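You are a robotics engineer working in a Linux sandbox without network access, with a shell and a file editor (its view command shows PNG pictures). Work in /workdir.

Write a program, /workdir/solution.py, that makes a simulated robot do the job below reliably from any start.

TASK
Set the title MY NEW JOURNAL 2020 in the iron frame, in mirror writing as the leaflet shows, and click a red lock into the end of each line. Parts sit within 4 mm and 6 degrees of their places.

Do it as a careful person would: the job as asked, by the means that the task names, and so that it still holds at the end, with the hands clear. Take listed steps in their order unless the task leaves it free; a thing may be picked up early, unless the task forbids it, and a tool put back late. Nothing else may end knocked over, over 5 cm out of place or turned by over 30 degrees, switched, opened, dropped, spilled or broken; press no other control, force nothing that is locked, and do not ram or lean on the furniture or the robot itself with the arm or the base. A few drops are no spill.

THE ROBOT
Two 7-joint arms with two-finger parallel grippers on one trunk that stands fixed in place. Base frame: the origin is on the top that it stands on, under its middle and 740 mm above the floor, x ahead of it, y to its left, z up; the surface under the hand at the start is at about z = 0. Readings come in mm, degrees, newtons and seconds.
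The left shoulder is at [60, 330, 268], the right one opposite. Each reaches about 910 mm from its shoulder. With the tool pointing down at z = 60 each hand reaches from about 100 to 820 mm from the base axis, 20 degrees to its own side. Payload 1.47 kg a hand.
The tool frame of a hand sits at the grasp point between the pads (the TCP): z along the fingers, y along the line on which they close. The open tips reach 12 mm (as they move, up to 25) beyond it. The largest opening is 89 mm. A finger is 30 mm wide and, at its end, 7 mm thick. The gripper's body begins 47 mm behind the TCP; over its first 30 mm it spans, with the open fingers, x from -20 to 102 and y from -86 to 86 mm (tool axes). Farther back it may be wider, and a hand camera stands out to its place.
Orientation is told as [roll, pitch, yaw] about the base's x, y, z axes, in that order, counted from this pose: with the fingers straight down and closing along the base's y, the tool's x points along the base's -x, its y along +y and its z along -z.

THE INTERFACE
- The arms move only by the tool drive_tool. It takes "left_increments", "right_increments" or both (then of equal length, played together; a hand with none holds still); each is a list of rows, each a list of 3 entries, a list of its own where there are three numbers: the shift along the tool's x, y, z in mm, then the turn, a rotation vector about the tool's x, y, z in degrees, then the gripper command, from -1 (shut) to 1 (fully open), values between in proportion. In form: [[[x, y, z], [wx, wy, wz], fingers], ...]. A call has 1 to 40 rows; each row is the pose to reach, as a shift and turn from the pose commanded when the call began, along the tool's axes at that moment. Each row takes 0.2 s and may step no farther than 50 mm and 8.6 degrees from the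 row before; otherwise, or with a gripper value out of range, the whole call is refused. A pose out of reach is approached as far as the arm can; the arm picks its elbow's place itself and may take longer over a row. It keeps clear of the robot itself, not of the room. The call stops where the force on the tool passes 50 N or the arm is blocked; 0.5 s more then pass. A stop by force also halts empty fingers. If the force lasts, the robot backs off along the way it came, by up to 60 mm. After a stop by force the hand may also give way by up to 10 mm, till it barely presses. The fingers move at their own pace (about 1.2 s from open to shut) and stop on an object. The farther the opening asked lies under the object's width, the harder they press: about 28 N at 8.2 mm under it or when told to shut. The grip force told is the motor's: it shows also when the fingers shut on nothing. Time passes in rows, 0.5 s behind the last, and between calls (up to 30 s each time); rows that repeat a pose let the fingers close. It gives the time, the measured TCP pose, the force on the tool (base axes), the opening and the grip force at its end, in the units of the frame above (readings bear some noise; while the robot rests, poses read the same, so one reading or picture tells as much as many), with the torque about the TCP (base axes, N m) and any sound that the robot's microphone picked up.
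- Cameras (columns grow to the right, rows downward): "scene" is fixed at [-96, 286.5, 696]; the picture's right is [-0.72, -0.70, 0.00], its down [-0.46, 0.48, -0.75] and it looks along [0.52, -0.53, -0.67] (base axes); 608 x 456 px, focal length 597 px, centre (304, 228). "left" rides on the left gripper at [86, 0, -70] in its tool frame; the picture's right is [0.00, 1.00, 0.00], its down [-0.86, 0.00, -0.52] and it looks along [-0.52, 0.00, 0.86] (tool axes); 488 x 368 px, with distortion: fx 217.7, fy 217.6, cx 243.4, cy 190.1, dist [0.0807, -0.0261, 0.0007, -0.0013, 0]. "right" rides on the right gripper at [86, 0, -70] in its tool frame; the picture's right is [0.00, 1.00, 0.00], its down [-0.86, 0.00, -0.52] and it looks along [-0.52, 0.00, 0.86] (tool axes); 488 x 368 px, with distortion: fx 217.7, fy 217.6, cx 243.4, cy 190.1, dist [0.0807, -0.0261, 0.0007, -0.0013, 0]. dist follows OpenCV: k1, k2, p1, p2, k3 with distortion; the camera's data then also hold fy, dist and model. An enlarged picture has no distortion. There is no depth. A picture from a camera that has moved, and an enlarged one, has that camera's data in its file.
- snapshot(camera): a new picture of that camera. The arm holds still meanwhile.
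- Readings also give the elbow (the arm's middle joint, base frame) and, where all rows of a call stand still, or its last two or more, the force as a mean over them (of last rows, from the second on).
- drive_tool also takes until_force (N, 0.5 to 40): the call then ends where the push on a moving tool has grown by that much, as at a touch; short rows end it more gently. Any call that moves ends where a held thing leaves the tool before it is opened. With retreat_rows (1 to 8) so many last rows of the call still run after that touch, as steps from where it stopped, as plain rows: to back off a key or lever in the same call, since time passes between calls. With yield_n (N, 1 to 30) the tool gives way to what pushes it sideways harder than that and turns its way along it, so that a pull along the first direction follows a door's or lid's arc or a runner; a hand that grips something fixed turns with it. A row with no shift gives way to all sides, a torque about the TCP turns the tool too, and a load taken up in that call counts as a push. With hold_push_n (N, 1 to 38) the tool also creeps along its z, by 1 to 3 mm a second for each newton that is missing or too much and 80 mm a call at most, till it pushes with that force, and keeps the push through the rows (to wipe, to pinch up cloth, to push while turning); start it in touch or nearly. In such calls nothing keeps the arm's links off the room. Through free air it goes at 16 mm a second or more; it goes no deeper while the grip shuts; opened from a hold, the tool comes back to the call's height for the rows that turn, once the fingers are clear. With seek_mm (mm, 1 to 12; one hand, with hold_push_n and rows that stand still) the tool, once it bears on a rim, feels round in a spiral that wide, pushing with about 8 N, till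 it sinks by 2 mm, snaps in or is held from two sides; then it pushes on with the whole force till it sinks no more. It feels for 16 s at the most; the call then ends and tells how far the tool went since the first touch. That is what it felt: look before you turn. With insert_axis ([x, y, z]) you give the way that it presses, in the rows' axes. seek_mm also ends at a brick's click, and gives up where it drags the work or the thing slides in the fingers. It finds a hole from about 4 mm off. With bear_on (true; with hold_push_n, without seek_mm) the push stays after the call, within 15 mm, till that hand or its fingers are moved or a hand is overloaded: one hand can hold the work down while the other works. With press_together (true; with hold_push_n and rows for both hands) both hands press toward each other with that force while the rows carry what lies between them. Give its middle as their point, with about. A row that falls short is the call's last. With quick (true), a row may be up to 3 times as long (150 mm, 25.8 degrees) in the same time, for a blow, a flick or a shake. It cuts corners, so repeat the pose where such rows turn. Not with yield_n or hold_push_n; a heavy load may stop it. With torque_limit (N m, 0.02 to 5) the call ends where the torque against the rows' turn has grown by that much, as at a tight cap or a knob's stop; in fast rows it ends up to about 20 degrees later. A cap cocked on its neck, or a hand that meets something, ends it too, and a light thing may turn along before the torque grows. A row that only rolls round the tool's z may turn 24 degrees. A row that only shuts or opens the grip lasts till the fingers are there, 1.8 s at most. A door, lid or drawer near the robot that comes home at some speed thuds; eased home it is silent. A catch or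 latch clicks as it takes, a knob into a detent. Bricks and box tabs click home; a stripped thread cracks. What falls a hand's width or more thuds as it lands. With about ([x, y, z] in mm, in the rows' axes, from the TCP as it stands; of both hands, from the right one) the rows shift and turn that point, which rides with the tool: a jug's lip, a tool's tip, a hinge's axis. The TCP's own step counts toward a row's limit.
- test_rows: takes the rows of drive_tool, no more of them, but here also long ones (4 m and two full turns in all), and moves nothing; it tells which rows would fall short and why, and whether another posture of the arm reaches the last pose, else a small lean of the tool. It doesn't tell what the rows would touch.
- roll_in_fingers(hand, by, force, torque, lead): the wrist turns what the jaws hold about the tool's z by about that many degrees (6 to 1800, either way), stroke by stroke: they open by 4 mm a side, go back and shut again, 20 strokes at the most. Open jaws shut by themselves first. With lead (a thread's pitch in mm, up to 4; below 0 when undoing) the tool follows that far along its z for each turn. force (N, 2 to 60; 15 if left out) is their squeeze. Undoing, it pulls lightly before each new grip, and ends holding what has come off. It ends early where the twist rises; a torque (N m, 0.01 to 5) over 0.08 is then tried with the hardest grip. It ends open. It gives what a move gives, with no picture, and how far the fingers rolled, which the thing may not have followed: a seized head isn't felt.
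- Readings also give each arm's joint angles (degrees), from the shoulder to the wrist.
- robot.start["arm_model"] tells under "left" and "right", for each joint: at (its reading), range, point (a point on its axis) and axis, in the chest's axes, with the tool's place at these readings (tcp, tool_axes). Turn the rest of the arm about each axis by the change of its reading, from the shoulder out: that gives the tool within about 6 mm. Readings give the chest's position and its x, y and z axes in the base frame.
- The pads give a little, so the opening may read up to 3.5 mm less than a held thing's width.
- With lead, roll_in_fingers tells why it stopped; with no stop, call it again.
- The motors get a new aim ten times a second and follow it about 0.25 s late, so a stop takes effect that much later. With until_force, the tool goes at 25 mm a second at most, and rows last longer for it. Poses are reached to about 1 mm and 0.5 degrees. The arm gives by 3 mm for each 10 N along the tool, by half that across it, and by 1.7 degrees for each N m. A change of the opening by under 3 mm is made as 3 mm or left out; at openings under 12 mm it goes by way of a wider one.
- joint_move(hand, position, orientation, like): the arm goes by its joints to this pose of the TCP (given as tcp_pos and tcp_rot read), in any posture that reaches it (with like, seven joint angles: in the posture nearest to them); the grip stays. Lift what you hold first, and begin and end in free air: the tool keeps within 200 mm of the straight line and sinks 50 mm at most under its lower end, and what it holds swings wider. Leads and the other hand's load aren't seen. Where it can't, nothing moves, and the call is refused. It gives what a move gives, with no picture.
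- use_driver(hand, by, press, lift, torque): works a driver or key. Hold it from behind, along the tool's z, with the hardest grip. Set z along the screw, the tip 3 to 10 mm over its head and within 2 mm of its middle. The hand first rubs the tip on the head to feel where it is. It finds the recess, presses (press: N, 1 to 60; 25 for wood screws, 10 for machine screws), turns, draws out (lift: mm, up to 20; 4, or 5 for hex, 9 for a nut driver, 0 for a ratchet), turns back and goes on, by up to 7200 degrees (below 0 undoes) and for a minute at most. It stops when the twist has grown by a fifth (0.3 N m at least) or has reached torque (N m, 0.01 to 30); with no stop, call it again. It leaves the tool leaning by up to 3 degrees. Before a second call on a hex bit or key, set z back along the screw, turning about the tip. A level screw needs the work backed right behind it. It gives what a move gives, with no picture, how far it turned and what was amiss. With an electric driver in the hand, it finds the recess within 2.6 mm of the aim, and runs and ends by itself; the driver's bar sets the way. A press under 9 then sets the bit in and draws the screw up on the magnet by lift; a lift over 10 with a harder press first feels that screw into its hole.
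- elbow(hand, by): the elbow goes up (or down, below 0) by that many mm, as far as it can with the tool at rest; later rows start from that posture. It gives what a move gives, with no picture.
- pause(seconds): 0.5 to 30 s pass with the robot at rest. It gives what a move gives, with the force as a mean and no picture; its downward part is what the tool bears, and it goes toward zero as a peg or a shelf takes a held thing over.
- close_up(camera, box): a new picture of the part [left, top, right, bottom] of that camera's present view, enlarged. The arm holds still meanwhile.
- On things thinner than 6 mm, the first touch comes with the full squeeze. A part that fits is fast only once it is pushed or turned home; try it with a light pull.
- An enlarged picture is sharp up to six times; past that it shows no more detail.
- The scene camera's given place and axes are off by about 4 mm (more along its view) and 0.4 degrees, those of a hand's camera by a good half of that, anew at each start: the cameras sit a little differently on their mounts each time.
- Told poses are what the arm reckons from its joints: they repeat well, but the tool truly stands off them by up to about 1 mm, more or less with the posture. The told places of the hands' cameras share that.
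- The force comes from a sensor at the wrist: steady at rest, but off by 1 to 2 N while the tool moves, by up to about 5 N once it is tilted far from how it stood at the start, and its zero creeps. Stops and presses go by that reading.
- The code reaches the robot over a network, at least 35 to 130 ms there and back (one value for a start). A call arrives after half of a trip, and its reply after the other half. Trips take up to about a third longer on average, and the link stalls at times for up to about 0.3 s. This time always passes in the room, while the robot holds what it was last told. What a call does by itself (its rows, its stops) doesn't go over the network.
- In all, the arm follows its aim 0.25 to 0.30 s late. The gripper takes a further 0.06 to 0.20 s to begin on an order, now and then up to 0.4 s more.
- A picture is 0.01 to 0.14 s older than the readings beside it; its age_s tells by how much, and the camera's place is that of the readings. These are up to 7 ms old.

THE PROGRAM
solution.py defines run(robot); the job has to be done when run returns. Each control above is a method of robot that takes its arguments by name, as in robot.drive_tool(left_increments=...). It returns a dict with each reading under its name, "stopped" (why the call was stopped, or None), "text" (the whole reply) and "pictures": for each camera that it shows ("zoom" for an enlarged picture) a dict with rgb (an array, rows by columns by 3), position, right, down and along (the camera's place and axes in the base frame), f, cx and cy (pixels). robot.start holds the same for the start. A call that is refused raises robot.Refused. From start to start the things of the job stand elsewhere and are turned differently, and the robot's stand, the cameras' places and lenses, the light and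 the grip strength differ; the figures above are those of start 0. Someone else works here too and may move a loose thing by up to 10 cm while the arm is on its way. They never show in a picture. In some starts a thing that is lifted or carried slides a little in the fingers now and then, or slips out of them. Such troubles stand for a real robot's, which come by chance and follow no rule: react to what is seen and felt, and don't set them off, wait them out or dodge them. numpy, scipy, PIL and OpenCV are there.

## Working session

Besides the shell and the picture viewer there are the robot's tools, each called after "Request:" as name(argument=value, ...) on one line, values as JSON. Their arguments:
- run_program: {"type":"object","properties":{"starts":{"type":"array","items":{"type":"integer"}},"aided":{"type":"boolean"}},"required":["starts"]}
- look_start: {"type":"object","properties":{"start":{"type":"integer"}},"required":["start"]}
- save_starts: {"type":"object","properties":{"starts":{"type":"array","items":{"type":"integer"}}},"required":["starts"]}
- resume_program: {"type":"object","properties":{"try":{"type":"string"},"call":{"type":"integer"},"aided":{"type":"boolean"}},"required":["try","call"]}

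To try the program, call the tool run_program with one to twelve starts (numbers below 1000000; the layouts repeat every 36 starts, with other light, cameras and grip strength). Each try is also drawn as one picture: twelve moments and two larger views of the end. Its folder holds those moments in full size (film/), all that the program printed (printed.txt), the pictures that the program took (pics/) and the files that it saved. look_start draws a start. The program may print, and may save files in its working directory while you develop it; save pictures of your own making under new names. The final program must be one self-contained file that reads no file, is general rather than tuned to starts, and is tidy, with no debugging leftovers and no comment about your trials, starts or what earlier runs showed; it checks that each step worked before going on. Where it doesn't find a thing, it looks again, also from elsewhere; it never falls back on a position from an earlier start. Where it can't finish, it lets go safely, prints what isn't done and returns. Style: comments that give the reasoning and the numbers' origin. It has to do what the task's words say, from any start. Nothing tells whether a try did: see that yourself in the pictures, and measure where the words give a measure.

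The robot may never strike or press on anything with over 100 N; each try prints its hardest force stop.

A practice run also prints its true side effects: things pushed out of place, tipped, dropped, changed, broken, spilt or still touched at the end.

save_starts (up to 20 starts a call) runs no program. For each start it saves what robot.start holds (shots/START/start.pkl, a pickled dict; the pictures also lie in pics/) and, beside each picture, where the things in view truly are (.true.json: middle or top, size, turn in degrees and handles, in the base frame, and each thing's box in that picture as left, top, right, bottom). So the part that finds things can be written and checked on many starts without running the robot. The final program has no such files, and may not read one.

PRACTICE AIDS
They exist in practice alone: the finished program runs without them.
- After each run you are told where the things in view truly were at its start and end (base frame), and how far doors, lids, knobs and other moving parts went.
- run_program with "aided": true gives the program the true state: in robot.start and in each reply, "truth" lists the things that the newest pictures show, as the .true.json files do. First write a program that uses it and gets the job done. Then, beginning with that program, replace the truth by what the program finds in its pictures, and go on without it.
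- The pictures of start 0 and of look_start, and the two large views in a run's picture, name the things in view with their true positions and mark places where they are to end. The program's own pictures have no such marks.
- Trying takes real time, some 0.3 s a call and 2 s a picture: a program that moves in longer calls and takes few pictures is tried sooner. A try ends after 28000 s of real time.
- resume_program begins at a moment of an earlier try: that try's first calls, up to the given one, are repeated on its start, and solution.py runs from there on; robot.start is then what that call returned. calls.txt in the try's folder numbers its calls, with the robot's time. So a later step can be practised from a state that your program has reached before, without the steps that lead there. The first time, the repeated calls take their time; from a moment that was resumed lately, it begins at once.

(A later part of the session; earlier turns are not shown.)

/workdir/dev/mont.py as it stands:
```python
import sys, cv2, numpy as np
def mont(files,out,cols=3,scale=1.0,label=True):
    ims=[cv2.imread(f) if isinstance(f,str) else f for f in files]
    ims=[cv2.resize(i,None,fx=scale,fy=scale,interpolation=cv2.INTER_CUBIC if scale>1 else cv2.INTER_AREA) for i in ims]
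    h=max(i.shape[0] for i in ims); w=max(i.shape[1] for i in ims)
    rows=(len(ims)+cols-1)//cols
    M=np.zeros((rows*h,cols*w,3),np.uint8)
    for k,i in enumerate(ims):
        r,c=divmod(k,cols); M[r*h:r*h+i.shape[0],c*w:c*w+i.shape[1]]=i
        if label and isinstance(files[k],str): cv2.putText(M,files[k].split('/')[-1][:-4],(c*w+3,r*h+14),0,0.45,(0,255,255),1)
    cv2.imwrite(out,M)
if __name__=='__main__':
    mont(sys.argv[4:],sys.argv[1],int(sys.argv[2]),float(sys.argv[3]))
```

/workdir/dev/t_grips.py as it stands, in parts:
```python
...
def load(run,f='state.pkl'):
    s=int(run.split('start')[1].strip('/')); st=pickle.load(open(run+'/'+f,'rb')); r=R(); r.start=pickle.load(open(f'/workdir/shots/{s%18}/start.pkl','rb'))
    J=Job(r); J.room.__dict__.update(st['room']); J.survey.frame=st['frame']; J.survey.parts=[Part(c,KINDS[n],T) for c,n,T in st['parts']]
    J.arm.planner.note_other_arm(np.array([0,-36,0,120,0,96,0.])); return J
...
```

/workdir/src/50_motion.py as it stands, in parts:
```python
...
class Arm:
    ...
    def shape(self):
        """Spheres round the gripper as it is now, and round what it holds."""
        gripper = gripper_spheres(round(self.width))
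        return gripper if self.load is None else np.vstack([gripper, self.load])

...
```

```bash
cd /workdir; cat src/70_hands*
```

```text
# ---------------------------------------------------------------- taking parts up and putting them down

# With the TCP this high over a part's foot, the tips stay 1.7 mm above the frame's wood when the
# part stands in its channel, and still hold 9 mm of it.
GRIP_HEIGHT = 36.5

# The hand's pose in the part's axes, the size between the fingers, and whether the part can go
# into the frame as it is held.
Grip = collections.namedtuple("Grip", "hand size direct")


def direct_grips(kind):
    """From above by the head and foot sides, the fingers 2 mm short of the side that is to meet
    the neighbour; the camera may be on either side."""
    return [Grip(pose(kind.width / 2 - FINGER_HALF - 2, 0, GRIP_HEIGHT, yaw), DEPTH, True) for yaw in (0, 180)]


def fetching_grips(kind, lean):
    """By either pair of sides, with the hand leaning, for parts that stand close to something."""
    tips = 5 + FINGER_HALF * np.sin(np.radians(lean))
    return [Grip(pose(yaw=yaw) @ pose(slide, 0, tips, pitch=pitch) @ pose(z=TIP), kind.width if yaw % 180 else DEPTH, False)
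            for yaw in (0, 90, 180, 270) for pitch in {lean, -lean} for slide in ((0,) if lean else (0, -9, 9))]


class Handler:
    """Takes parts off the table and puts them back on it."""

    def __init__(self, arm, survey):
        self.arm, self.survey = arm, survey
        self.kind = self.grip = None        # of the part that was taken last
        self.failed = []                    # poses of the hand at which a grip went wrong

    def finger_room(self, T, opening, but=None):
        """How far the gripper at T keeps off the frame and the loose parts."""
        balls = gripper_spheres(round(opening))
        balls = np.c_[moved(T, balls[:, :3]), balls[:, 3]][None]
        boxes = [part.box() for part in self.survey.parts if part is not but and np.linalg.norm(part.place - T[:2, 3]) < 200]
        boxes.append((self.survey.frame, (*FRAME_OUTER, WOOD_TOP)))
        boxes += [Part(1, kind, self.survey.frame @ place).box() for kind, place in self.survey.placed]
        return box_gap(balls, boxes)[0]

    def way_down(self, T, opening, margin):
        """The best posture, CARRY above T, from which the hand can sink straight to T with this
        margin: (cost, posture), or None."""
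        planner, hand = self.arm.planner, gripper_spheres(round(opening))
        above = planner.postures(pose(z=CARRY) @ T, self.arm.joints)
        below = postures_for(T)
        if not len(above) or not len(below):
            return None
        below = below[np.linalg.norm(above[:, None] - below, axis=2).argmin(axis=1)]
        gap = np.minimum(planner.gap(above, hand, 0), planner.gap(below, hand, 0))
        clear = (gap > margin) & (np.abs(above - below).max(axis=1) < 30)
        cost = (strain(above) + strain(below) + np.linalg.norm(above - self.arm.joints, axis=1) / 10
                + 50 * np.maximum(10 - gap, 0))
        return (cost[clear].min(), above[clear][cost[clear].argmin()]) if clear.any() else None

    def approaches(self, part, usable):
        """Ways to take the part, the best first: (part's pose, grip, opening, posture above it).
        Tight places, a leaning hand and the need for a second grip all count against a way."""
        kind, ways = part.kind, []
        choices = [(0, part.T @ pose(yaw=yaw), grip) for yaw in range(0, 360, kind.period)
                   for grip in filter(usable, direct_grips(kind))]
        choices += [(150 + 4 * lean, part.T, grip) for lean in (0, 12, 24, 34) for grip in fetching_grips(kind, lean)]
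        for toll, T, grip in choices:
            if len(ways) >= 2 and sorted(way[0] for way in ways)[1] < toll:
                break
            for opening in (grip.size + 13, grip.size + 8):
                room = self.finger_room(T @ grip.hand, opening, part)
                if room > 2:
                    break
                toll += 30
            toll += 400 * sum(np.abs((T @ grip.hand - other) * [10, 10, 10, 1]).max() < 4 for other in self.failed)
            way = room > -3 and self.way_down(T @ grip.hand, opening, -2)
            if way:
                ways.append((toll + 150 * max(2 - room, 0) + way[0], T, grip, opening, way[1]))
        return [way[1:] for way in sorted(ways, key=lambda way: way[0])]

    def pick(self, part, usable):
        """Go to the part, look at it again and lift it."""
        arm, survey, kind = self.arm, self.survey, part.kind
        for T, grip, opening, posture in self.approaches(part, usable)[:12]:
            arm.fingers(opening)
            with contextlib.suppress(NoWay):
                arm.travel(posture)
                if arm.can_drive(T @ grip.hand):
                    break
        else:
            raise Trouble("found no way to reach it")
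        # It, or a neighbour, may have been moved while the arm was on its way.
        room = self.finger_room(T @ grip.hand, opening, part)
        part = survey.look_again(part)
        turn = wrap(yaw_of(part.T) - yaw_of(T), kind.period)
        if np.linalg.norm(part.place - T[:2, 3]) > 7 or abs(turn) > 8:
            raise Trouble("it has been moved")
        T = pose(*part.place, 0, yaw_of(T) + turn)
        if self.finger_room(T @ grip.hand, opening, part) < min(room - 2, 0):
            raise Trouble("something has come into the fingers' way")
        arm.drive(pose(z=CARRY - 12) @ T @ grip.hand)
        self.close_on(kind, T, grip)
        survey.parts.remove(part)
        arm.rise()

    def close_on(self, kind, T, grip):
        """Sink the open fingers round the part at T and shut them on it."""
        arm, opening = self.arm, self.arm.opening
        if arm.drive(T @ grip.hand, step=2, touch=5):
            self.failed.append(T @ grip.hand)
            raise Trouble("the fingers met something on their way down")
        arm.fingers(0)
        if abs(arm.width - grip.size) > 2.5:
            self.failed.append(T @ grip.hand)
            width = arm.width
            arm.fingers(opening)
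            raise Trouble(f"the fingers closed to {width:.0f} mm, not on it")
        self.hold(kind, grip)

    def hold(self, kind, grip):
        self.kind, self.grip = kind, grip
        self.arm.load = np.c_[moved(np.linalg.inv(grip.hand), kind.corners), np.zeros(8)]

    def retake(self, kind, T, grip):
        """Take a badly seated part out of the frame; the answer says whether it came."""
        arm = self.arm
        arm.fingers(DEPTH + 12)
        arm.drive(pose(z=CARRY - 16) @ T @ grip.hand)
        self.close_on(kind, T, grip)
        if arm.shift([0, 0, 12], step=1, touch=6):
            self.let_go(6)
        arm.rise()
        return arm.load is not None

    def let_go(self, play):
        self.arm.load = None
        self.arm.fingers(self.grip.size + play)

    def free_places(self):
        """Places on bare table, in easy reach and away from other things, the handiest first."""
        survey, places = self.survey, SEARCH_GRID[:, :2]
        bare = distance_transform_edt(survey.room.table, sampling=CELL)[cell_of(*places.T)]
        outside = np.abs(moved(np.linalg.inv(survey.frame), SEARCH_GRID)[:, :2]) - FRAME_OUTER
        room = np.min([np.linalg.norm(places - part.place, axis=1) - 18 for part in survey.parts]
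                      + [outside.max(axis=1), bare + 15, survey.room.gap(SEARCH_GRID) - 40], axis=0)
        reach = np.linalg.norm(places - SHOULDER[:2], axis=1)
        detour = sum(np.linalg.norm(places - T[:2, 3], axis=1) for T in (survey.frame, self.arm.aim))
        merit = np.minimum(room, 50) - detour / 25 - np.maximum(np.abs(reach - 400) - 130, 0) / 3
        order = np.argsort(-merit)
        return places[order[room[order] > 30]]

    def put_down(self, usable):
        """Stand the held part on free table, turned so that it can be taken by a direct grip."""
        arm, kind, grip = self.arm, self.kind, self.grip
        now = yaw_of(arm.aim @ np.linalg.inv(grip.hand))
        for place, turn in itertools.product(self.free_places()[:60:2], (0, 45, -45, 90, -90, 135, -135, 180)):
            T = pose(*place, 0, now + turn)
            if not any(self.finger_room(T @ then.hand, then.size + 13) > 4 and self.way_down(T @ then.hand, then.size + 13, 14)
                       for then in filter(usable, direct_grips(kind))):
                continue
            way = self.finger_room(T @ grip.hand, grip.size + 10) > 3 and self.way_down(T @ grip.hand, grip.size + 10, 12)
            if way:
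                with contextlib.suppress(NoWay):
                    arm.travel(way[1])
                    if not arm.can_drive(T @ grip.hand):
                        continue
                    # The part may hang a little lower than it was taken; much more means a thing below.
                    if not arm.drive(pose(z=3) @ T @ grip.hand, step=2, touch=4):
                        arm.drive(pose(z=-2) @ T @ grip.hand, step=0.8, touch=3)
                    if (arm.aim @ np.linalg.inv(grip.hand))[2, 3] > 11:
                        arm.drive(pose(z=CARRY) @ T @ grip.hand)
                        continue
                    self.let_go(10)
                    self.survey.parts.append(Part(0.99, kind, T))
                    return arm.rise()
        raise Trouble("found no free place to put it down")

    def check_grip(self):
        """Where the held part is, from a close picture; if it has slid, the grip is noted anew.
        It can only slide and turn along the pads, so other guesses are tried in that plane."""
        arm, kind = self.arm, self.kind
        view = arm.look(moved(arm.measured @ np.linalg.inv(self.grip.hand), [0, 0, 10]), 32)
        expected = view.hand @ np.linalg.inv(self.grip.hand)
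        along_pads = view.hand[:3, :3].T @ expected[:3, :3]
        spread = np.r_[np.abs(along_pads.T) @ (3, 1, 3), (np.abs(along_pads.T) @ (0.2, 4, 0.4))[::-1]]
        middle = view.hand @ pose(*moved(np.linalg.inv(self.grip.hand), [0, 0, 15]))
        best = (0.0, None)
        for x, z, pitch in sorted(itertools.product((0, -3, 3, -6, 6), (0, -3, 3, -6, 6), (0, -10, 10, -22, 22)),
                                  key=lambda guess: np.linalg.norm(np.divide(guess, (1, 1, 3)))):
            guess = middle @ pose(x, 0, z, pitch=pitch) @ np.linalg.inv(middle) @ expected
            T, support = fit_part(view, kind, guess, spread, WIDE_REACHES)
            best = max(best, (support, T), key=lambda fit: fit[0])
            if support > 0.66:
                break
        # Between the dark pads a part looks 1.5 % smaller, and so farther off, than it is.
        support, T = best[0], pose(*0.015 * (view.eye - best[1][:3, 3])) @ best[1]
        slid = np.linalg.inv(expected) @ T
        LOG.note("held", round(support, 2), slid[:3, 3].round(1), turn_between(expected, T).round(0))
        if support < 0.5:
            self.grip = self.grip._replace(direct=False)
            raise Trouble("it does not show in the fingers as it should")
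        if np.abs(moved(slid, [0, 0, 15]) - [0, 0, 15]).max() > 2.8 or np.linalg.norm(turn_between(expected, T)) > 6:
            self.hold(kind, Grip(np.linalg.inv(T) @ view.hand, self.grip.size, False))
            raise Trouble("it has slid in the fingers")
        return T
```

```bash
cd /workdir; cat src/80_job*; cat dev/log_tail.py dev/build.py
```

```text
# ---------------------------------------------------------------- the job

SHUT_TIP = 24.3         # how far the shut fingertips reach past the TCP; by touch on the table


def slots():
    """Each part's kind and pose in the frame, in the leaflet's order: the lines one by one, packed
    from the right, and then the locks, each in the middle of the space left at a line's end."""
    letters, locks = [], []
    for names, y, half in LINES:
        edge = half
        for kind in map(KINDS.get, names):
            letters.append((kind, pose(edge - kind.width / 2, y, FLOOR)))
            edge -= kind.width
        locks.append((KINDS[LOCK], pose((edge - half) / 2, y, FLOOR)))
    return letters + locks


class Job:
    def __init__(self, robot):
        self.robot, self.room = robot, Room()
        self.start_views = {name: View(picture) for name, picture in robot.start["pictures"].items()}
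        for name, view in self.start_views.items():
            self.room.add(view, 6 if name == "scene" else 2, table_tint(view))
        self.arm = Arm(robot, "right", self.room)
        self.survey = Survey(self.arm, self.room)
        self.handler = Handler(self.arm, self.survey)

    def prepare(self):
        """Fold the left arm away over its own base, then find the frame and the parts."""
        left, survey = Arm(self.robot, "left", self.room), self.survey
        left.planner.note_other_arm(self.arm.joints)
        left.go(pose(340, 330, 400, 180))
        self.arm.planner.note_other_arm(left.joints)
        survey.frame = max((search_frame(view, table_tint(view)) for view in self.start_views.values()),
                           key=lambda found: found[0])[1]
        survey.calibrate()
        survey.search(survey.frame[:2, 3], 420, lambda: not survey.lacking(ALL_PARTS), 8)

    def find(self, kind, around):
        """The nearest known part of this kind. If there is none, look for it: first `around` where
        it was lost, then at each unread lump, then everywhere."""
        survey = self.survey

        def found():
            return [part for part in survey.parts if part.sure and part.kind is kind]

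        for middle, spread, tries in ((around, 140, 3), (survey.frame[:2, 3], 500, 10)):
            survey.search(middle, spread, found, tries)
            for part in sorted(survey.parts, key=lambda part: np.linalg.norm(part.place - middle)):
                if not found() and not part.sure:
                    survey.inspect(part)
            if found():
                return min(found(), key=lambda part: np.linalg.norm(part.place - survey.frame[:2, 3]))
        raise Lost("it is nowhere to be seen")

    def insert(self, slot):
        """Lower the held part into its channel and let go of it. Type goes in a little left of its
        place and slides home; a lock, with under 3 mm of play, first feels for the last letter."""
        arm, survey, handler = self.arm, self.survey, self.handler
        kind, (x, y, _) = handler.kind, slot[:3, 3]
        arm.go(survey.frame @ pose(x - 6, y, CARRY) @ handler.grip.hand)
        # The part and the frame are measured from the same spot, so the camera's errors cancel.
        part = handler.check_grip()
        seen = np.linalg.inv(survey.frame_below(moved(part, kind.corners))) @ part
        hold = np.linalg.inv(survey.frame @ pose(*seen[:3, 3], yaw_of(seen))) @ arm.measured
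        LOG.note("seen", (seen[:3, 3] - [x - 6, y, CARRY]).round(1), round(yaw_of(seen), 1))

        def to(*place, **how):
            return arm.drive(survey.frame @ pose(*place) @ hold, **how)

        def where():
            return (np.linalg.inv(survey.frame) @ arm.aim @ np.linalg.inv(hold))[:3, 3]

        def pack(home):
            """Push to the right till the line is tight, then ease off till nothing presses."""
            free = arm.force
            for _ in range(5):
                before = where()[0]
                if not to(home + 5, *where()[1:], step=0.6, touch=3):
                    raise Trouble("nothing stopped it along the channel")
                if where()[0] > home - 0.5 or where()[0] < before + 0.5:
                    break
            LOG.note("slid", round(where()[0] - home, 1))
            if where()[0] < home - 3.5:
                raise Trouble("it stuck on its way along the channel")
            for _ in range(4):
                to(*where() - [0.8, 0, 0])
                if (free - arm.force) @ survey.frame[:3, 0] < 0.8:
                    break

        if np.linalg.norm(seen[:2, 3] - [x - 6, y]) > 3:
            to(x - 6, y, CARRY)
        if to(x - 6, y, WOOD_TOP + 2.5, step=2.5, touch=5) and where()[2] > WOOD_TOP + 5:
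            raise Trouble("it met something above the channel")
        entry = x - 6
        if kind.name == LOCK:
            pack(x + 1.4)
            entry = where()[0] - 0.9
        # The channel is 1 mm wider than the part; where it catches on the rim, try beside.
        for dx, dy in ((0, 0), (0, -0.7), (0, 0.7), (0, -1.4), (0, 1.4), (-0.8, 0), (0.8, 0), (-0.8, -0.7),
                       (-0.8, 0.7), (0.8, -0.7), (0.8, 0.7), (0, -2.1), (0, 2.1)):
            if dx or dy or kind.name == LOCK:
                to(entry + dx, y + dy, min(where()[2] + 1.2, WOOD_TOP + 2.5))
            caught = to(entry + dx, y + dy, FLOOR + 3.5, step=0.7, touch=3)
            LOG.note("down", dx, dy, round(where()[2], 1))
            if not caught:
                break
        else:
            raise Trouble("it would not enter the channel")
        if kind.name != LOCK:
            pack(x)
        if not to(*where()[:2], FLOOR - 6, step=0.7, touch=3):
            raise Trouble("it found no floor in the channel")
        LOG.note("floor", round(where()[2], 1))
        handler.let_go(6)

    def feel_top(self, kind, T):
        """Touch the part at T with the shut fingertips, which end 2.5 mm short of its neighbour.
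        Gives how much higher it stands than one on the channel's floor."""
        arm = self.arm
        arm.fingers(0)
        top = FLOOR + kind.height + SHUT_TIP
        target = pose(*moved(T, [kind.width / 2 - FINGER_HALF - 2.5, 0, 0])[:2], top, yaw_of(arm.aim))
        if not arm.drive(pose(z=8) @ target, step=3, touch=5):
            arm.drive(pose(z=-4) @ target, step=0.7, touch=3)
        LOG.note("top", round(arm.aim[2, 3] - top, 1))
        return arm.aim[2, 3] - top

    def click(self):
        """Press the lock under the fingertips home; the answer says whether it was heard to take."""
        arm = self.arm
        arm.settle()
        rest, snaps = arm.force, arm.snaps
        # The arm gives 1 mm for 2.4 N, and slews sideways as it does; locks take up to 35 N.
        for _ in range(14):
            push = arm.force - rest
            if arm.snaps > snaps or push[2] > 43:
                break
            arm.shift([*(0.1 * push[:2]), -np.clip((45 - push[2]) / 3, 0.7, 2.5)], step=0.9)
        LOG.note("pressed", (arm.force - rest).round(1), arm.snaps - snaps)
        return arm.snaps > snaps

    def secure(self, kind, slot):
        """Check the part that has just been let go, and click it home if it is a lock."""
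        arm, survey = self.arm, self.survey
        arm.rise()
        certainty, T = survey.seated(arm.look(moved(survey.frame @ slot, [0, 0, 15]), 35), kind, slot)
        off = np.linalg.inv(survey.frame @ slot) @ T
        LOG.note("seated", round(certainty, 2), off[:3, 3].round(1))
        plain = certainty > 0.3 and np.abs(off[:3, 3]).max() < 4
        if plain and kind.name != LOCK:
            return True
        # An unclicked lock stands 1 mm high; a part that rests on the rim stands 4 mm high or more.
        good = -2 < self.feel_top(kind, T if plain else survey.frame @ slot) < 2.8
        good = good and (kind.name != LOCK or self.click())
        arm.rise()
        return good

    def set_part(self, kind, slot):
        """Bring one part home, taking each next step from how things stand after the last."""
        arm, survey, handler = self.arm, self.survey, self.handler

        def usable(grip):
            return handler.way_down(survey.frame @ slot @ grip.hand, DEPTH + 6, 5) is not None

        around, released, troubles = survey.frame[:2, 3], False, 0
        for _ in range(40):
            try:
                if released:
                    if self.secure(kind, slot) or not handler.retake(kind, survey.frame @ slot, handler.grip):
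                        return survey.placed.append((kind, slot))
                    released = False
                elif arm.load is None:
                    part = self.find(kind, around)
                    around = part.place
                    handler.pick(part, usable)
                elif handler.grip.direct:
                    self.insert(slot)
                    released = True
                else:
                    handler.put_down(usable)
            except Lost:
                raise
            except Trouble as trouble:
                LOG.note("TROUBLE", kind.name, trouble); print("TROUBLE", kind.name, LOG.n, str(trouble)[:70])
                troubles += 1
                if troubles == 12:
                    raise
                if isinstance(trouble, Slipped):
                    around, released = arm.measured[:2, 3], False
                    raise
                arm.rise()
                if arm.load is not None and troubles % 2 == 0:      # a fresh grip may do better
                    handler.grip = handler.grip._replace(direct=False)
        raise Trouble("it took too many steps")


def run(robot):
    global JOB
    job = JOB = Job(robot)
    job.prepare()
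    for kind, slot in slots():
        LOG.note("PART", kind.name)
        try:
            job.set_part(kind, slot)
        except Trouble as trouble:
            print("Not done from", kind.name, "on:", trouble)
            if isinstance(trouble, Slipped):
                job.arm.look()
                job.arm.shift([0, 0, 80])
                job.arm.look()
            break
    job.arm.go(job.survey.frame @ pose(20, 0, 170))
    job.arm.look(job.survey.frame[:3, 3], 95)

# ---- development only: log every call, keep the state
import pickle, time, traceback
class Logged:
    def __init__(s, r):
        s._r=r; s.start=r.start; s.Refused=r.Refused; s.n=0; s.log=open('log.txt','w'); s.fn={}; s.t0=time.time()
    def note(s,*a): print('   #',*a,file=s.log,flush=True)
    def __getattr__(s,name):
        if name not in s.fn:
            def f(**kw):
                s.n+=1
                try: r=getattr(s._r,name)(**kw)
                except s.Refused as e:
                    print(s.n,name,'REFUSED',e,{k:np.round(v,1).tolist() for k,v in kw.items() if k in('position','orientation','like','box')},file=s.log,flush=True); raise
                h=kw.get('hand') or ('left' if 'left_increments' in kw else 'right'); t='%d %s'%(s.n,name[:5])
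                if h+'_tcp_pos' in r:
                    t+=' t%.0f %s %s F%s w%s'%(r['time_s'],r[h+'_tcp_pos'],r[h+'_tcp_rot'],r[h+'_force'],r[h+'_gripper_width'])
                    if name=='joint_move': t+=' q%s dq%s'%(np.round(kw['like']).astype(int).tolist(),np.round(np.subtract(r[h+'_joint angles'],kw['like'])).astype(int).tolist())
                    if name=='drive_tool': t+=' by%s q%s'%(np.round(kw[h+'_increments'][-1][0],1).tolist(),np.round(r[h+'_joint angles']).astype(int).tolist())
                if r.get('stopped'): t+=' STOP '+('touch' if 'changed by' in r['stopped'] else r['stopped'])
                if name=='test_rows': t+=' '+r['text'][:170]
                if r.get('heard'): t+=' HEARD '+str(r['heard'])
                print(t.replace(', ',','),file=s.log,flush=True); return r
            s.fn[name]=f
        return s.fn[name]
_run=run
_prepare=Job.prepare
def prepare(self):
    _prepare(self); S=self.survey
    LOG.note('mount',np.round(self.arm.mount,2),'frame',S.frame[:2,3].round(1),round(yaw_of(S.frame),2),'lacking',S.lacking(ALL_PARTS))
    pickle.dump(dict(room=S.room.__dict__,frame=S.frame,mount=self.arm.mount,parts=[(p.certainty,p.kind.name,p.T) for p in S.parts],tint=S.table_colour),open('state.pkl','wb'))
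Job.prepare=prepare
def run(robot):
    global LOG
    LOG=Logged(robot)
    try: _run(LOG)
    except Exception: traceback.print_exc(); print(traceback.format_exc()[-900:])
    try:
        S=JOB.survey; pickle.dump(dict(room=S.room.__dict__,frame=S.frame,mount=JOB.arm.mount,parts=[(p.certainty,p.kind.name,p.T) for p in S.parts],placed=[(k.name,T) for k,T in S.placed],tint=S.table_colour),open('end.pkl','wb'))
    except Exception: pass
    print('calls',LOG.n,'real %.0f s'%(time.time()-LOG.t0),'cpu %.0f'%time.process_time())
import sys; sys.path.insert(0,'/workdir/dev')
from common import source
# build.py            -> the plain program;  build.py a.py b.py -> with these development tails
src=source().rstrip()+'\n'
import re
src=re.sub(r'\n{4,}','\n\n\n',src)
for f in sys.argv[1:]: src+='\n\n'+open('/workdir/dev/'+f).read()
compile(src,'solution.py','exec'); open('/workdir/solution.py','w').write(src); print(src.count('\n'),'lines')
```

```bash
cd /workdir; cat dev/t_grips.py; cat dev/common.py; cat dev/pic.py; cat dev/summ.sh; cat dev/t_where.py; ls runs; ls runs/017_start3 | head -30; python3 dev/t_grips.py runs/017_start3 | tail -30
```

```text
import sys; sys.path.insert(0,'/workdir/dev')
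from common import *
exec(source('80'))
np.set_printoptions(suppress=True,precision=0,linewidth=170)
class R: pass
def load(run,f='state.pkl'):
    s=int(run.split('start')[1].strip('/')); st=pickle.load(open(run+'/'+f,'rb')); r=R(); r.start=pickle.load(open(f'/workdir/shots/{s%18}/start.pkl','rb'))
    J=Job(r); J.room.__dict__.update(st['room']); J.survey.frame=st['frame']; J.survey.parts=[Part(c,KINDS[n],T) for c,n,T in st['parts']]
    J.arm.planner.note_other_arm(np.array([0,-36,0,120,0,96,0.])); return J
if __name__=='__main__':
  for run in sys.argv[1:]:
    J=load(run); H=J.handler; S=J.survey; out=[]; t0=time.time()
    for kind,slot in slots():
        def usable(grip): return H.way_down(S.frame@slot@grip.hand,DEPTH+6,5) is not None
        home=H.way_down(S.frame@slot@direct_grips(kind)[0].hand,32,5) or H.way_down(S.frame@slot@direct_grips(kind)[1].hand,32,5); J.arm.reading['right_joint angles']=home[1]
        c=[p for p in S.parts if p.sure and p.kind is kind]
        if not c: out.append(kind.name+':missing'); continue
        p=min(c,key=lambda p:np.linalg.norm(p.place-S.frame[:2,3])); t=time.time()
        w=next(iter(H.approaches(p,usable)),None)
        if w is None: out.append(kind.name+':NONE%s'%p.place)
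        else:
            T,g,op,q=w; r=J.arm.planner.route(home[1],q,gripper_spheres(round(op))); lean=np.degrees(np.arccos(g.hand[2,2]))
            out.append('%s:%s%s s%.0f g%.0f f%.0f r%s'%(kind.name,'D' if g.direct else 'F%.0f'%lean,'' if op-g.size>10 else 'n',strain(q),J.arm.planner.gap(q,gripper_spheres(round(op)),0)[0],H.finger_room(T@g.hand,op,p),r and len(r))+(' %.0fs'%(time.time()-t) if time.time()-t>2 else ''))
        S.parts.remove(p); S.placed.append((kind,slot))
    print(run,'%.0fs'%(time.time()-t0),' | '.join(out))
import glob, json, sys, os, pickle, time
import numpy as np, cv2
sys.path.insert(0,'/workdir/dev')
from mont import mont
def source(upto='99'):
    return ''.join(open(f).read()+'\n\n' for f in sorted(glob.glob('/workdir/src/*.py')) if os.path.basename(f)[:2]<=upto)
def loadpic(path):
    j=json.load(open(path[:-4]+'.json')); p=dict(j); p['rgb']=cv2.imread(path)[:,:,::-1].copy(); return p
_a=np.array([-.5182,0,.8552]); _d=np.array([-.8552,0,-.5182])
CAMT=np.eye(4); CAMT[:3]=np.array([[0,1,0],_d,_a,[86,0,-70]]).T
def hand_from_pic(p):
    C=np.eye(4); C[:3]=np.array([p[k] for k in('right','down','along','position')]).T
    return C@np.linalg.inv(CAMT)@np.diag([-1.,1,-1,1])
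def draw(view,pts,img=None,col=(0,255,0),k=2):
    if img is None: img=cv2.resize(view.rgb[:,:,::-1],None,fx=k,fy=k,interpolation=cv2.INTER_CUBIC)
    for u in (view.pixels(pts)+0.5)*k-0.5:
        if np.all(np.abs(u)<5000): cv2.circle(img,(int(round(u[0]*8)),int(round(u[1]*8))),8,col,-1,cv2.LINE_AA,3)
    return img
def picfiles(run):
    """my call number -> picture file"""
    fs=[f for f in sorted(glob.glob(run+'/pics/*.png'),key=lambda f:int(os.path.basename(f).split('_')[0])) if not os.path.basename(f).startswith('000')]
    ns=[int(l.split()[0]) for l in open(run+'/log.txt') if l.split()[1:2] in (['close'],['snaps'])]
    return dict(zip(ns,fs))
import sys; sys.path.insert(0,'/workdir/dev')
from common import *
# pic.py run n n n [run n n ...] : the pictures at or before these calls of the log
ims=[]
for a in sys.argv[1:]:
    if not a.isdigit(): P=picfiles('/workdir/runs/'+a); continue
    n=max(k for k in P if k<=int(a)); im=cv2.imread(P[n]); cv2.putText(im,str(n),(4,16),0,.55,(0,255,255),1); ims.append(im)
mont(ims,'/workdir/v/a.png',min(4,len(ims)),1)
#!/bin/bash
# summ.sh run_dir [width]
grep "#" /workdir/runs/$1/log.txt | grep -v "^[0-9]" | cut -c6-130 | tr '\n' ';' | sed 's/PART/\nPART/g; s/aim-meas \[[^]]*\]//g; s/  */ /g' | cut -c1-${2:-300}; echo
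import sys; sys.path.insert(0,'/workdir/dev')
from t_grips import *
np.set_printoptions(precision=1)
run='/workdir/runs/'+sys.argv[1]; place=np.array([float(sys.argv[2]),float(sys.argv[3]),12]); P=picfiles(run); st=pickle.load(open(run+'/end.pkl','rb')); ims=[]
print([(round(c,2),n,T[:2,3].round()) for c,n,T in st['parts'] if np.linalg.norm(T[:2,3]-place[:2])<60])
for n in sorted(P):
    if n>int(sys.argv[4]): break
    v=View(loadpic(P[n]),st['mount']); uv=v.pixels(place)
    if v.inside(uv,5) and (place-v.eye)@v.camera[:3,2]>20:
        L=lumps(v,st['tint']); d=np.linalg.norm(L-place[:2],axis=1).min() if len(L) else -1
        t=''
        if v.dist is None and len(ims)<8:
            c,k,T=recognise(v,pose(*place[:2])); t='%s %.2f'%(k.name,c); im=v.rgb[:,:,::-1].copy(); cv2.circle(im,tuple(int(x) for x in uv),50,(0,0,255),1); cv2.putText(im,str(n),(4,16),0,.55,(0,255,255),1); ims.append(im)
        print(n,'zoom' if v.dist is None else 'wide','lump %.0f'%d,bool(plain_sight(v,place)),t,end=' | ')
if ims: mont(ims,'/workdir/v/a.png',min(4,len(ims)),1)
002_start4
003_start4
004_start0
005_start4
006_start4
007_start4
008_start4
009_start5
010_start4
011_start4
012_start4
013_start4
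014_start0
014_start13
014_start4
014_start9
015_start0
015_start4
016_start0
016_start1
016_start2
016_start3
016_start5
016_start6
017_start10
017_start11
017_start2
017_start3
017_start6
017_start7
017_start8
017_start9
calls.txt
end.pkl
film
film.png
log.txt
pics
printed.txt
solution.py
state.pkl
runs/017_start3 8s M:D s0 g71 f31 r1 | Y:F24 s16 g47 f4 r1 | *:D s57 g11 f11 r2 | N:D s0 g122 f45 r1 | E:D s0 g78 f21 r1 | W:Dn s1 g44 f3 r1 | J:F24 s3 g48 f43 r1 | O:F24 s6 g77 f26 r1 | U:D s0 g28 f15 r1 | R:D s0 g92 f22 r1 | N:D s0 g79 f35 r1 | A:D s50 g9 f76 r1 | L:D s58 g32 f70 r1 | 2:D s0 g70 f22 r1 | 0:D s0 g53 f70 r1 | 2:F34 s7 g2 f178 r1 | 0:NONE[ 111. -256.] | #:D s0 g124 f11 r1 | #:F24 s6 g72 f16 r1 | #:D s0 g119 f74 r1
```

```bash
cd /workdir; python3 - <<'E'
import json,glob,numpy as np
for s in range(18):
    d={}
    for f in glob.glob(f'shots/{s}/pics/*.true.json'):
        for t in (lambda j: j if isinstance(j,list) else j.get('things',j))(json.load(open(f))):
            d[json.dumps(t.get('name'))+str(np.round(t.get('middle',t.get('top',[0])),0))]=t
    if s==0: print(list(d.values())[0])
    out=[]
    for t in d.values():
        p=t.get('middle',t.get('top'))
        if p is None: continue
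        r=np.hypot(p[0]-60,p[1]+330)
        if r<170: out.append((t['name'],np.round(p[:2]).tolist(),round(r)))
    print(s,len(d),out)
E
```

```text
{'name': 'iron type frame', 'centre': [370.0, -136.0, 9.0], 'size': [192.0, 153.0, 17.0], 'yaw': -89.0, 'tilt': 0, 'foot_top_z': [0.0, 17.0], 'box': [-11, -3, 200, 119]}
0 15 []
1 14 []
2 15 []
3 15 []
4 15 []
5 15 []
6 15 []
7 14 []
8 15 []
9 14 []
10 13 []
11 15 []
12 15 []
13 15 []
14 15 []
15 12 []
16 14 []
17 15 []
```

```bash
cd /workdir; python3 - <<'E'
import pickle,glob,numpy as np
for r in sorted(glob.glob('runs/01[4-7]*/state.pkl')):
    st=pickle.load(open(r,'rb'))
    P=[(n,T[:2,3]) for c,n,T in st['parts'] if c>.45]
    near=sorted([(round(float(np.hypot(*(p-[60,-330])))),n,p.round().tolist()) for n,p in P])
    xs=np.array([p for n,p in P])
    print(r.split('/')[1],len(P),near[:2],near[-1],'xrange',xs[:,0].min().round(),xs[:,0].max().round(),'y',xs[:,1].min().round(),xs[:,1].max().round(), 'frame',st['frame'][:2,3].round())
E
python3 dev/t_where.py 017_start3 111 -256 800; cp runs/017_start3/film.png v/b.png
```

```text
014_start0 22 [(141, '2', [156.0, -434.0]), (142, 'N', [193.0, -279.0])] (564, '#', [478.0, 50.0]) xrange 91.0 487.0 y -454.0 66.0 frame [ 370. -136.]
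014_start13 22 [(122, '9', [181.0, -340.0]), (142, 'A', [196.0, -290.0])] (562, '#', [357.0, 147.0]) xrange 65.0 431.0 y -429.0 164.0 frame [ 348. -110.]
014_start4 22 [(127, '#', [160.0, -251.0]), (129, 'O', [100.0, -207.0])] (604, 'Y', [543.0, -692.0]) xrange 100.0 543.0 y -692.0 -84.0 frame [ 374. -369.]
014_start9 22 [(123, '9', [182.0, -340.0]), (140, 'J', [184.0, -265.0])] (613, 'M', [399.0, 181.0]) xrange 69.0 513.0 y -430.0 184.0 frame [ 342. -130.]
015_start0 22 [(141, '2', [155.0, -434.0]), (142, 'N', [193.0, -278.0])] (565, '#', [478.0, 50.0]) xrange 91.0 487.0 y -455.0 67.0 frame [ 370. -136.]
015_start4 22 [(128, '#', [161.0, -251.0]), (129, 'O', [103.0, -209.0])] (603, 'Y', [542.0, -693.0]) xrange 103.0 542.0 y -693.0 -84.0 frame [ 374. -369.]
016_start0 22 [(141, '2', [155.0, -434.0]), (142, 'N', [192.0, -278.0])] (565, '#', [478.0, 50.0]) xrange 91.0 487.0 y -454.0 67.0 frame [ 370. -136.]
016_start1 22 [(140, '0', [200.0, -329.0]), (149, '*', [199.0, -277.0])] (567, 'N', [441.0, 90.0]) xrange 86.0 479.0 y -491.0 96.0 frame [ 366. -227.]
016_start2 21 [(120, '9', [180.0, -332.0]), (166, 'M', [226.0, -336.0])] (629, 'N', [432.0, 177.0]) xrange 92.0 489.0 y -425.0 177.0 frame [ 325. -119.]
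016_start3 21 [(89, '0', [110.0, -256.0]), (180, '9', [231.0, -385.0])] (528, '1', [483.0, -14.0]) xrange 84.0 483.0 y -478.0 39.0 frame [ 377. -169.]
016_start5 22 [(190, 'L', [218.0, -435.0]), (203, '#', [259.0, -372.0])] (591, '*', [462.0, -763.0]) xrange 120.0 490.0 y -763.0 -171.0 frame [ 375. -469.]
016_start6 22 [(124, '0', [182.0, -310.0]), (159, '2', [181.0, -432.0])] (679, 'N', [548.0, 141.0]) xrange 103.0 548.0 y -464.0 175.0 frame [ 363. -150.]
017_start10 22 [(141, 'N', [195.0, -288.0]), (145, 'L', [126.0, -201.0])] (496, 'N', [419.0, 12.0]) xrange 126.0 493.0 y -577.0 21.0 frame [ 375. -269.]
017_start11 22 [(110, 'Y', [150.0, -267.0]), (129, '2', [188.0, -318.0])] (599, 'N', [446.0, 128.0]) xrange 96.0 560.0 y -477.0 128.0 frame [ 375. -171.]
017_start2 21 [(120, '9', [180.0, -337.0]), (167, 'M', [227.0, -341.0])] (628, 'N', [432.0, 177.0]) xrange 91.0 489.0 y -431.0 177.0 frame [ 325. -120.]
017_start3 22 [(89, '0', [111.0, -256.0]), (180, '9', [231.0, -385.0])] (528, '1', [482.0, -14.0]) xrange 84.0 482.0 y -476.0 82.0 frame [ 376. -169.]
017_start6 22 [(123, '0', [182.0, -310.0]), (158, '2', [181.0, -432.0])] (678, 'N', [549.0, 140.0]) xrange 103.0 549.0 y -464.0 175.0 frame [ 363. -150.]
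017_start7 22 [(160, 'A', [211.0, -277.0]), (165, '2', [151.0, -192.0])] (673, 'N', [526.0, 156.0]) xrange 107.0 556.0 y -461.0 156.0 frame [ 344. -130.]
017_start8 22 [(121, '2', [180.0, -343.0]), (158, '*', [143.0, -195.0])] (655, 'E', [500.0, 156.0]) xrange 104.0 500.0 y -469.0 156.0 frame [ 352. -147.]
017_start9 22 [(123, '9', [183.0, -340.0]), (139, 'J', [184.0, -265.0])] (613, 'M', [398.0, 182.0]) xrange 69.0 514.0 y -429.0 184.0 frame [ 342. -130.]
[(0.66, '0', array([ 111., -256.]))]
10 wide lump 2 True  | 13 wide lump 9 False  | 35 wide lump 2 True  | 38 zoom lump 2 True 0 0.66 | 210 zoom lump 7 False R 0.26 | 247 zoom lump 6 False M 0.26 | 
```

View /workdir/v/a.png

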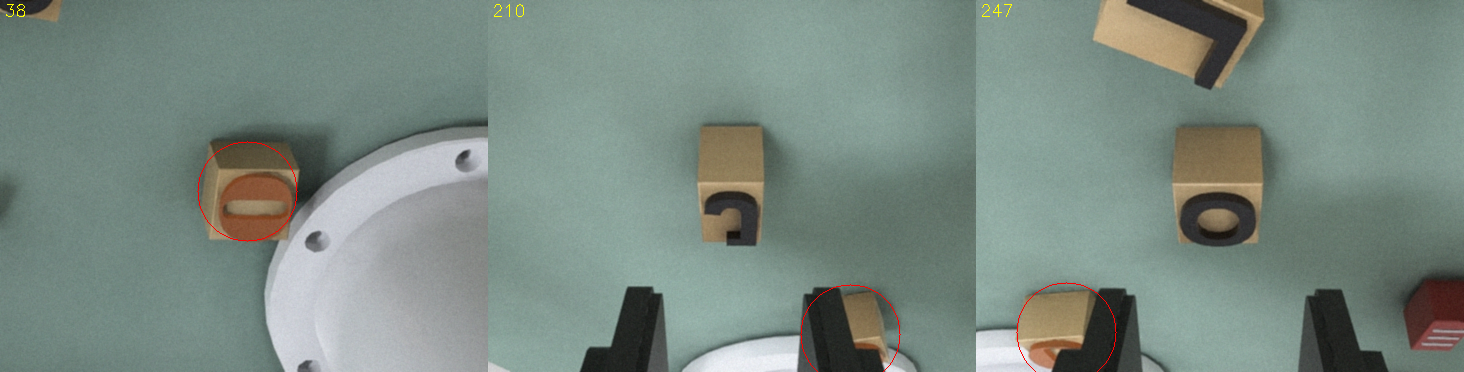

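View /workdir/v/b.png

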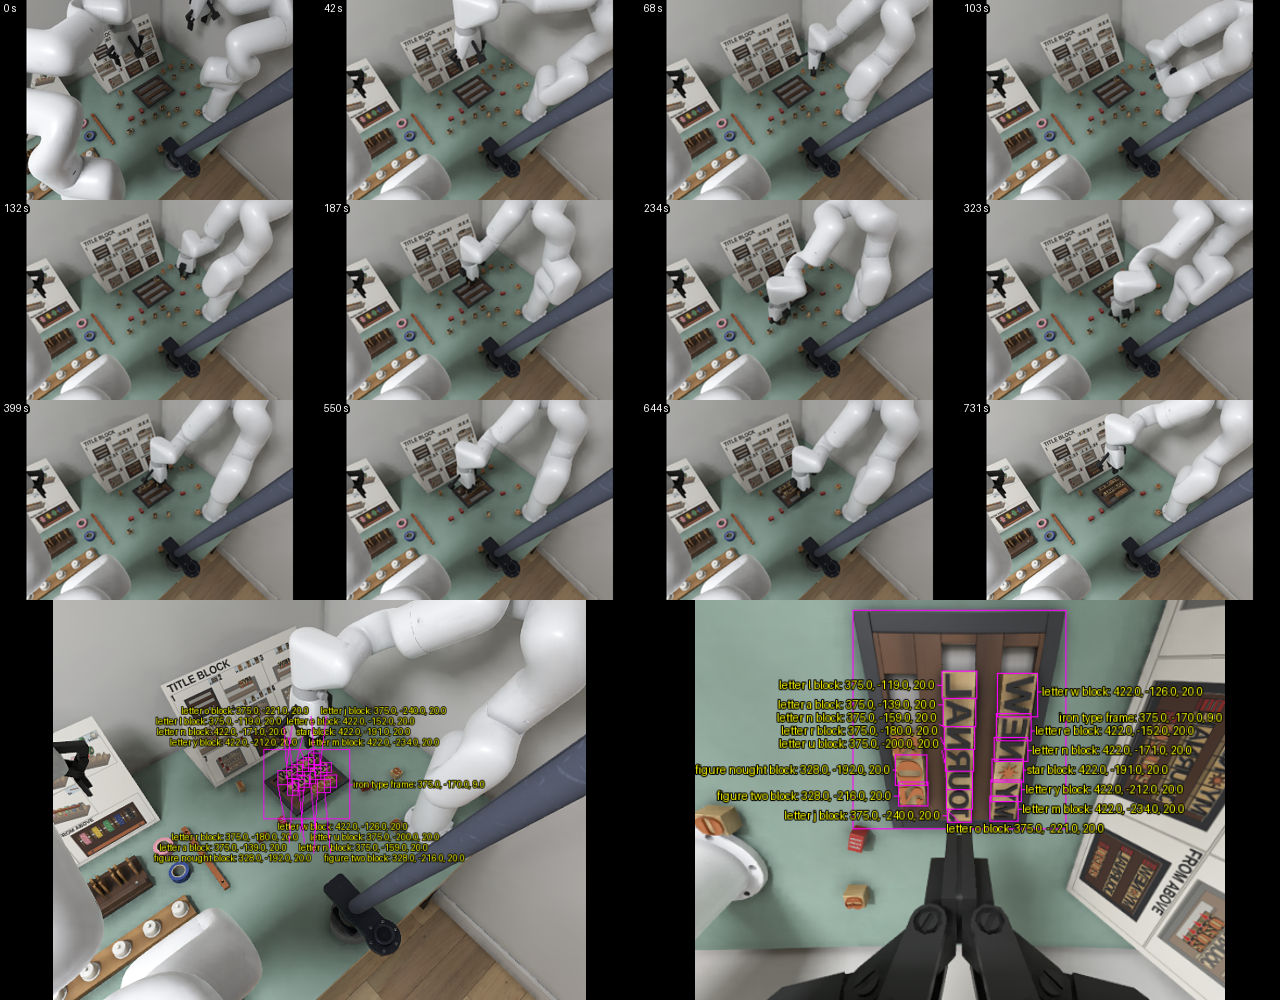

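```bash
cd /workdir; dev/summ.sh 017_start3 260 | tail -8; cat runs/017_start3/printed.txt | tail -20; tail -40 runs/017_start3/log.txt | cut -c1-200; python3 - <<'E'
import pickle,numpy as np
for f in ('state','end'):
    st=pickle.load(open(f'/workdir/runs/017_start3/{f}.pkl','rb')); print([(n,T[:2,3].round().tolist(),round(float(np.degrees(np.arctan2(T[1,0],T[0,0]))))) for c,n,T in st['parts'] if n in '20#'])
E
```

```text
PART N;held 0.72 [-0.1 -0.1 -0.5] [-0. 0. -0.];frame 0.9 [-0.2 -0.3 -0.1];seen [-0.4 1.1 -0.4] -0.1;down 0 0 11.5;slid 1.1;floor 7.9;seated 0.62 [-0.2 -0.5 0.3];
PART A;held 0.76 [ 1.2 -0.1 0.1] [ 0. -0. -0.];frame 0.94 [ 0.2 -0.3 -0.1];seen [ 0.8 1. -0.1] -0.3;down 0 0 11.5;slid 0.3;floor 8.5;seated 0.7 [-0.3 -0.7 0.6];
PART L;held 0.69 [ 0.2 -0. 1.2] [ 0. -0. 0.];frame 0.95 [ 0.7 -0.2 -0.3];seen [-1.4 1.5 1.6] 0.2;down 0 0 11.5;slid 1.3;floor 9.6;seated 0.46 [-0.1 -0.7 0.2];
PART 2;held 0.67 [-1.6 -0.1 1.2] [ 0. -1. 0.];frame 0.93 [-0. -0.2 -0.3];seen [-2.3 1.5 1.6] -0.1;down 0 0 11.5;slid -0.2;floor 9.3;seated 0.72 [-0.4 -0.4 0.4];
PART 0;held 0.68 [-0. -0.2 1.5] [-0. 2. 0.];frame 0.91 [ 0.8 -0. -0.2];seen [-2. 0.7 1.4] -0.2;down 0 0 11.5;slid -0.6;floor 9.2;seated 0.39 [ 0.1 -0.1 0.6];
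PART 2;held 0.71 [ 0.1 -0. 1.9] [ 0. 2. -0.];frame 0.96 [ 0.9 -0.1 -0.1];seen [-1.9 0.8 1.5] 0.1;down 0 0 11.5;slid -0.2;floor 9.7;seated 0.29 [-0.1 -0. 0.1];top 0.6;
PART 0;TROUBLE 0 found no way to reach it;TROUBLE 0 found no way to reach it;TROUBLE 0 found no way to reach it;TROUBLE 0 found no way to reach it;TROUBLE 0 found no way to reach it;TROUBLE 0 found no way to reach it;TROUBLE 0 found no way to reach it;TROUBLE 

TROUBLE Y 76 it is no longer where it was seen
TROUBLE 0 482 found no way to reach it
TROUBLE 0 482 found no way to reach it
TROUBLE 0 482 found no way to reach it
TROUBLE 0 482 found no way to reach it
TROUBLE 0 482 found no way to reach it
TROUBLE 0 482 found no way to reach it
TROUBLE 0 482 found no way to reach it
TROUBLE 0 482 found no way to reach it
TROUBLE 0 482 found no way to reach it
TROUBLE 0 482 found no way to reach it
TROUBLE 0 482 found no way to reach it
TROUBLE 0 482 found no way to reach it
Not done from 0 on: found no way to reach it
calls 485 real 663 s cpu 48
467 pause t695 [329.3,-154.9,80.2] [-0.2,0.0,89.9] F[-0.4,-0.3,0.0] w26.0
468 close
   # held 0.71 [ 0.1 -0.   1.9] [ 0.  2. -0.]
469 snaps
   # frame 0.96 [ 0.9 -0.1 -0.1]
   # seen [-1.9  0.8  1.5] 0.1
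470 drive t698 [328.2,-156.0,54.0] [-0.2,0.0,89.9] F[-0.4,-0.3,0.1] w26.0 by[2.0,1.1,26.3] q[33,-8,0,159,0,28,123]
471 drive t701 [328.1,-156.3,46.4] [-0.2,0.0,89.9] F[-0.3,-0.1,0.1] w26.0 by[0.0,0.0,8.0] q[33,-6,0,160,0,26,123]
   # down 0 0 11.5
472 drive t704 [328.7,-162.6,46.4] [-0.2,0.0,89.9] F[-0.6,1.1,-0.1] w26.0 by[11.0,0.0,-0.0] q[32,-7,0,160,0,26,122] STOP touch
   # slid -0.2
473 drive t705 [328.7,-162.5,46.3] [-0.2,0.0,89.9] F[-0.4,0.6,0.0] w26.0 by[-0.8,-0.0,0.0] q[32,-7,0,160,0,26,122]
474 drive t707 [328.5,-162.4,44.4] [-0.2,0.0,89.9] F[-0.4,0.1,0.3] w26.0 by[-0.0,0.0,9.5] q[32,-6,0,160,0,26,122] STOP touch
   # floor 9.7
475 drive t708 [328.4,-162.4,44.3] [-0.2,0.0,89.9] F[-0.5,0.0,0.0] w32.0 by[-0.0,0.0,-0.0] q[32,-6,0,160,0,26,122]
476 drive t709 [329.0,-162.1,69.9] [-0.3,0.0,89.9] F[-0.2,-0.2,-0.1] w32.0 by[-0.0,-0.1,-25.7] q[32,-12,0,160,0,32,122]
477 pause t710 [328.8,-162.1,69.5] [-0.2,0.0,89.9] F[-0.4,-0.3,-0.1] w32.0
478 close
   # seated 0.29 [-0.1 -0.   0.1]
479 drive t712 [328.8,-162.2,69.5] [-0.2,0.0,89.9] F[-0.2,-0.1,-0.2] w0.0 by[-0.0,0.0,-0.0] q[32,-12,0,160,0,32,122]
480 drive t713 [329.8,-160.8,63.8] [-0.2,0.0,89.9] F[-0.2,-0.3,0.1] w0.0 by[-1.5,-1.1,6.6] q[32,-10,0,159,0,30,122]
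481 drive t717 [330.2,-160.5,56.1] [-0.2,0.0,89.9] F[-0.5,0.0,1.5] w0.0 by[-0.0,0.0,12.0] q[32,-8,0,160,0,29,122] STOP touch
   # top 0.6
482 drive t718 [329.5,-160.9,69.5] [-0.2,0.0,89.9] F[-0.1,-0.2,-0.1] w0.0 by[-0.0,0.0,-13.9] q[32,-11,0,159,0,32,122]
   # PART 0
   # TROUBLE 0 found no way to reach it
   # TROUBLE 0 found no way to reach it
   # TROUBLE 0 found no way to reach it
   # TROUBLE 0 found no way to reach it
   # TROUBLE 0 found no way to reach it
   # TROUBLE 0 found no way to reach it
   # TROUBLE 0 found no way to reach it
   # TROUBLE 0 found no way to reach it
   # TROUBLE 0 found no way to reach it
   # TROUBLE 0 found no way to reach it
   # TROUBLE 0 found no way to reach it
   # TROUBLE 0 found no way to reach it
483 joint t730 [375.9,-188.8,170.3] [0.1,0.2,-90.2] F[-0.2,-0.2,0.1] w0.0 q[24,-20,0,147,0,53,-66] dq[1,0,-1,0,0,0,0]
484 pause t731 [375.9,-188.8,170.1] [0.0,0.2,-90.2] F[-0.2,-0.2,0.1] w0.0
485 close
[('#', [309.0, 35.0], 168), ('#', [312.0, -34.0], 83), ('0', [453.0, -371.0], 166), ('2', [455.0, -309.0], 68), ('#', [254.0, -284.0], 161), ('0', [111.0, -256.0], 174), ('2', [84.0, 23.0], 62)]
[('#', [309.0, 35.0], 168), ('#', [312.0, -34.0], 83), ('#', [254.0, -284.0], 161), ('0', [111.0, -256.0], 174)]
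```

```bash
cd /workdir; ls runs/017_start3/film; python3 dev/pic.py 017_start3 478 485
```

```text
00_0s.png
01_42s.png
02_68s.png
03_103s.png
04_132s.png
05_187s.png
06_234s.png
07_323s.png
08_399s.png
09_550s.png
10_644s.png
11_731s.png
```

View /workdir/v/a.png

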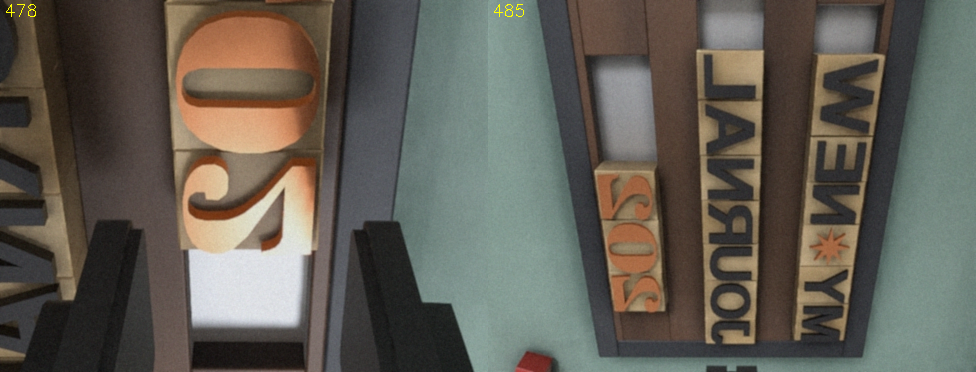

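```bash
cd /workdir; python3 - <<'E'
import cv2
im=cv2.imread('runs/017_start3/film.png'); print(im.shape)
h,w=im.shape[:2]
cv2.imwrite('v/a.png',cv2.resize(im[int(.6*h):int(.92*h),int(.62*w):int(.86*w)],None,fx=2.5,fy=2.5,interpolation=cv2.INTER_CUBIC))
E
```

```text
(1000, 1280, 3)
```

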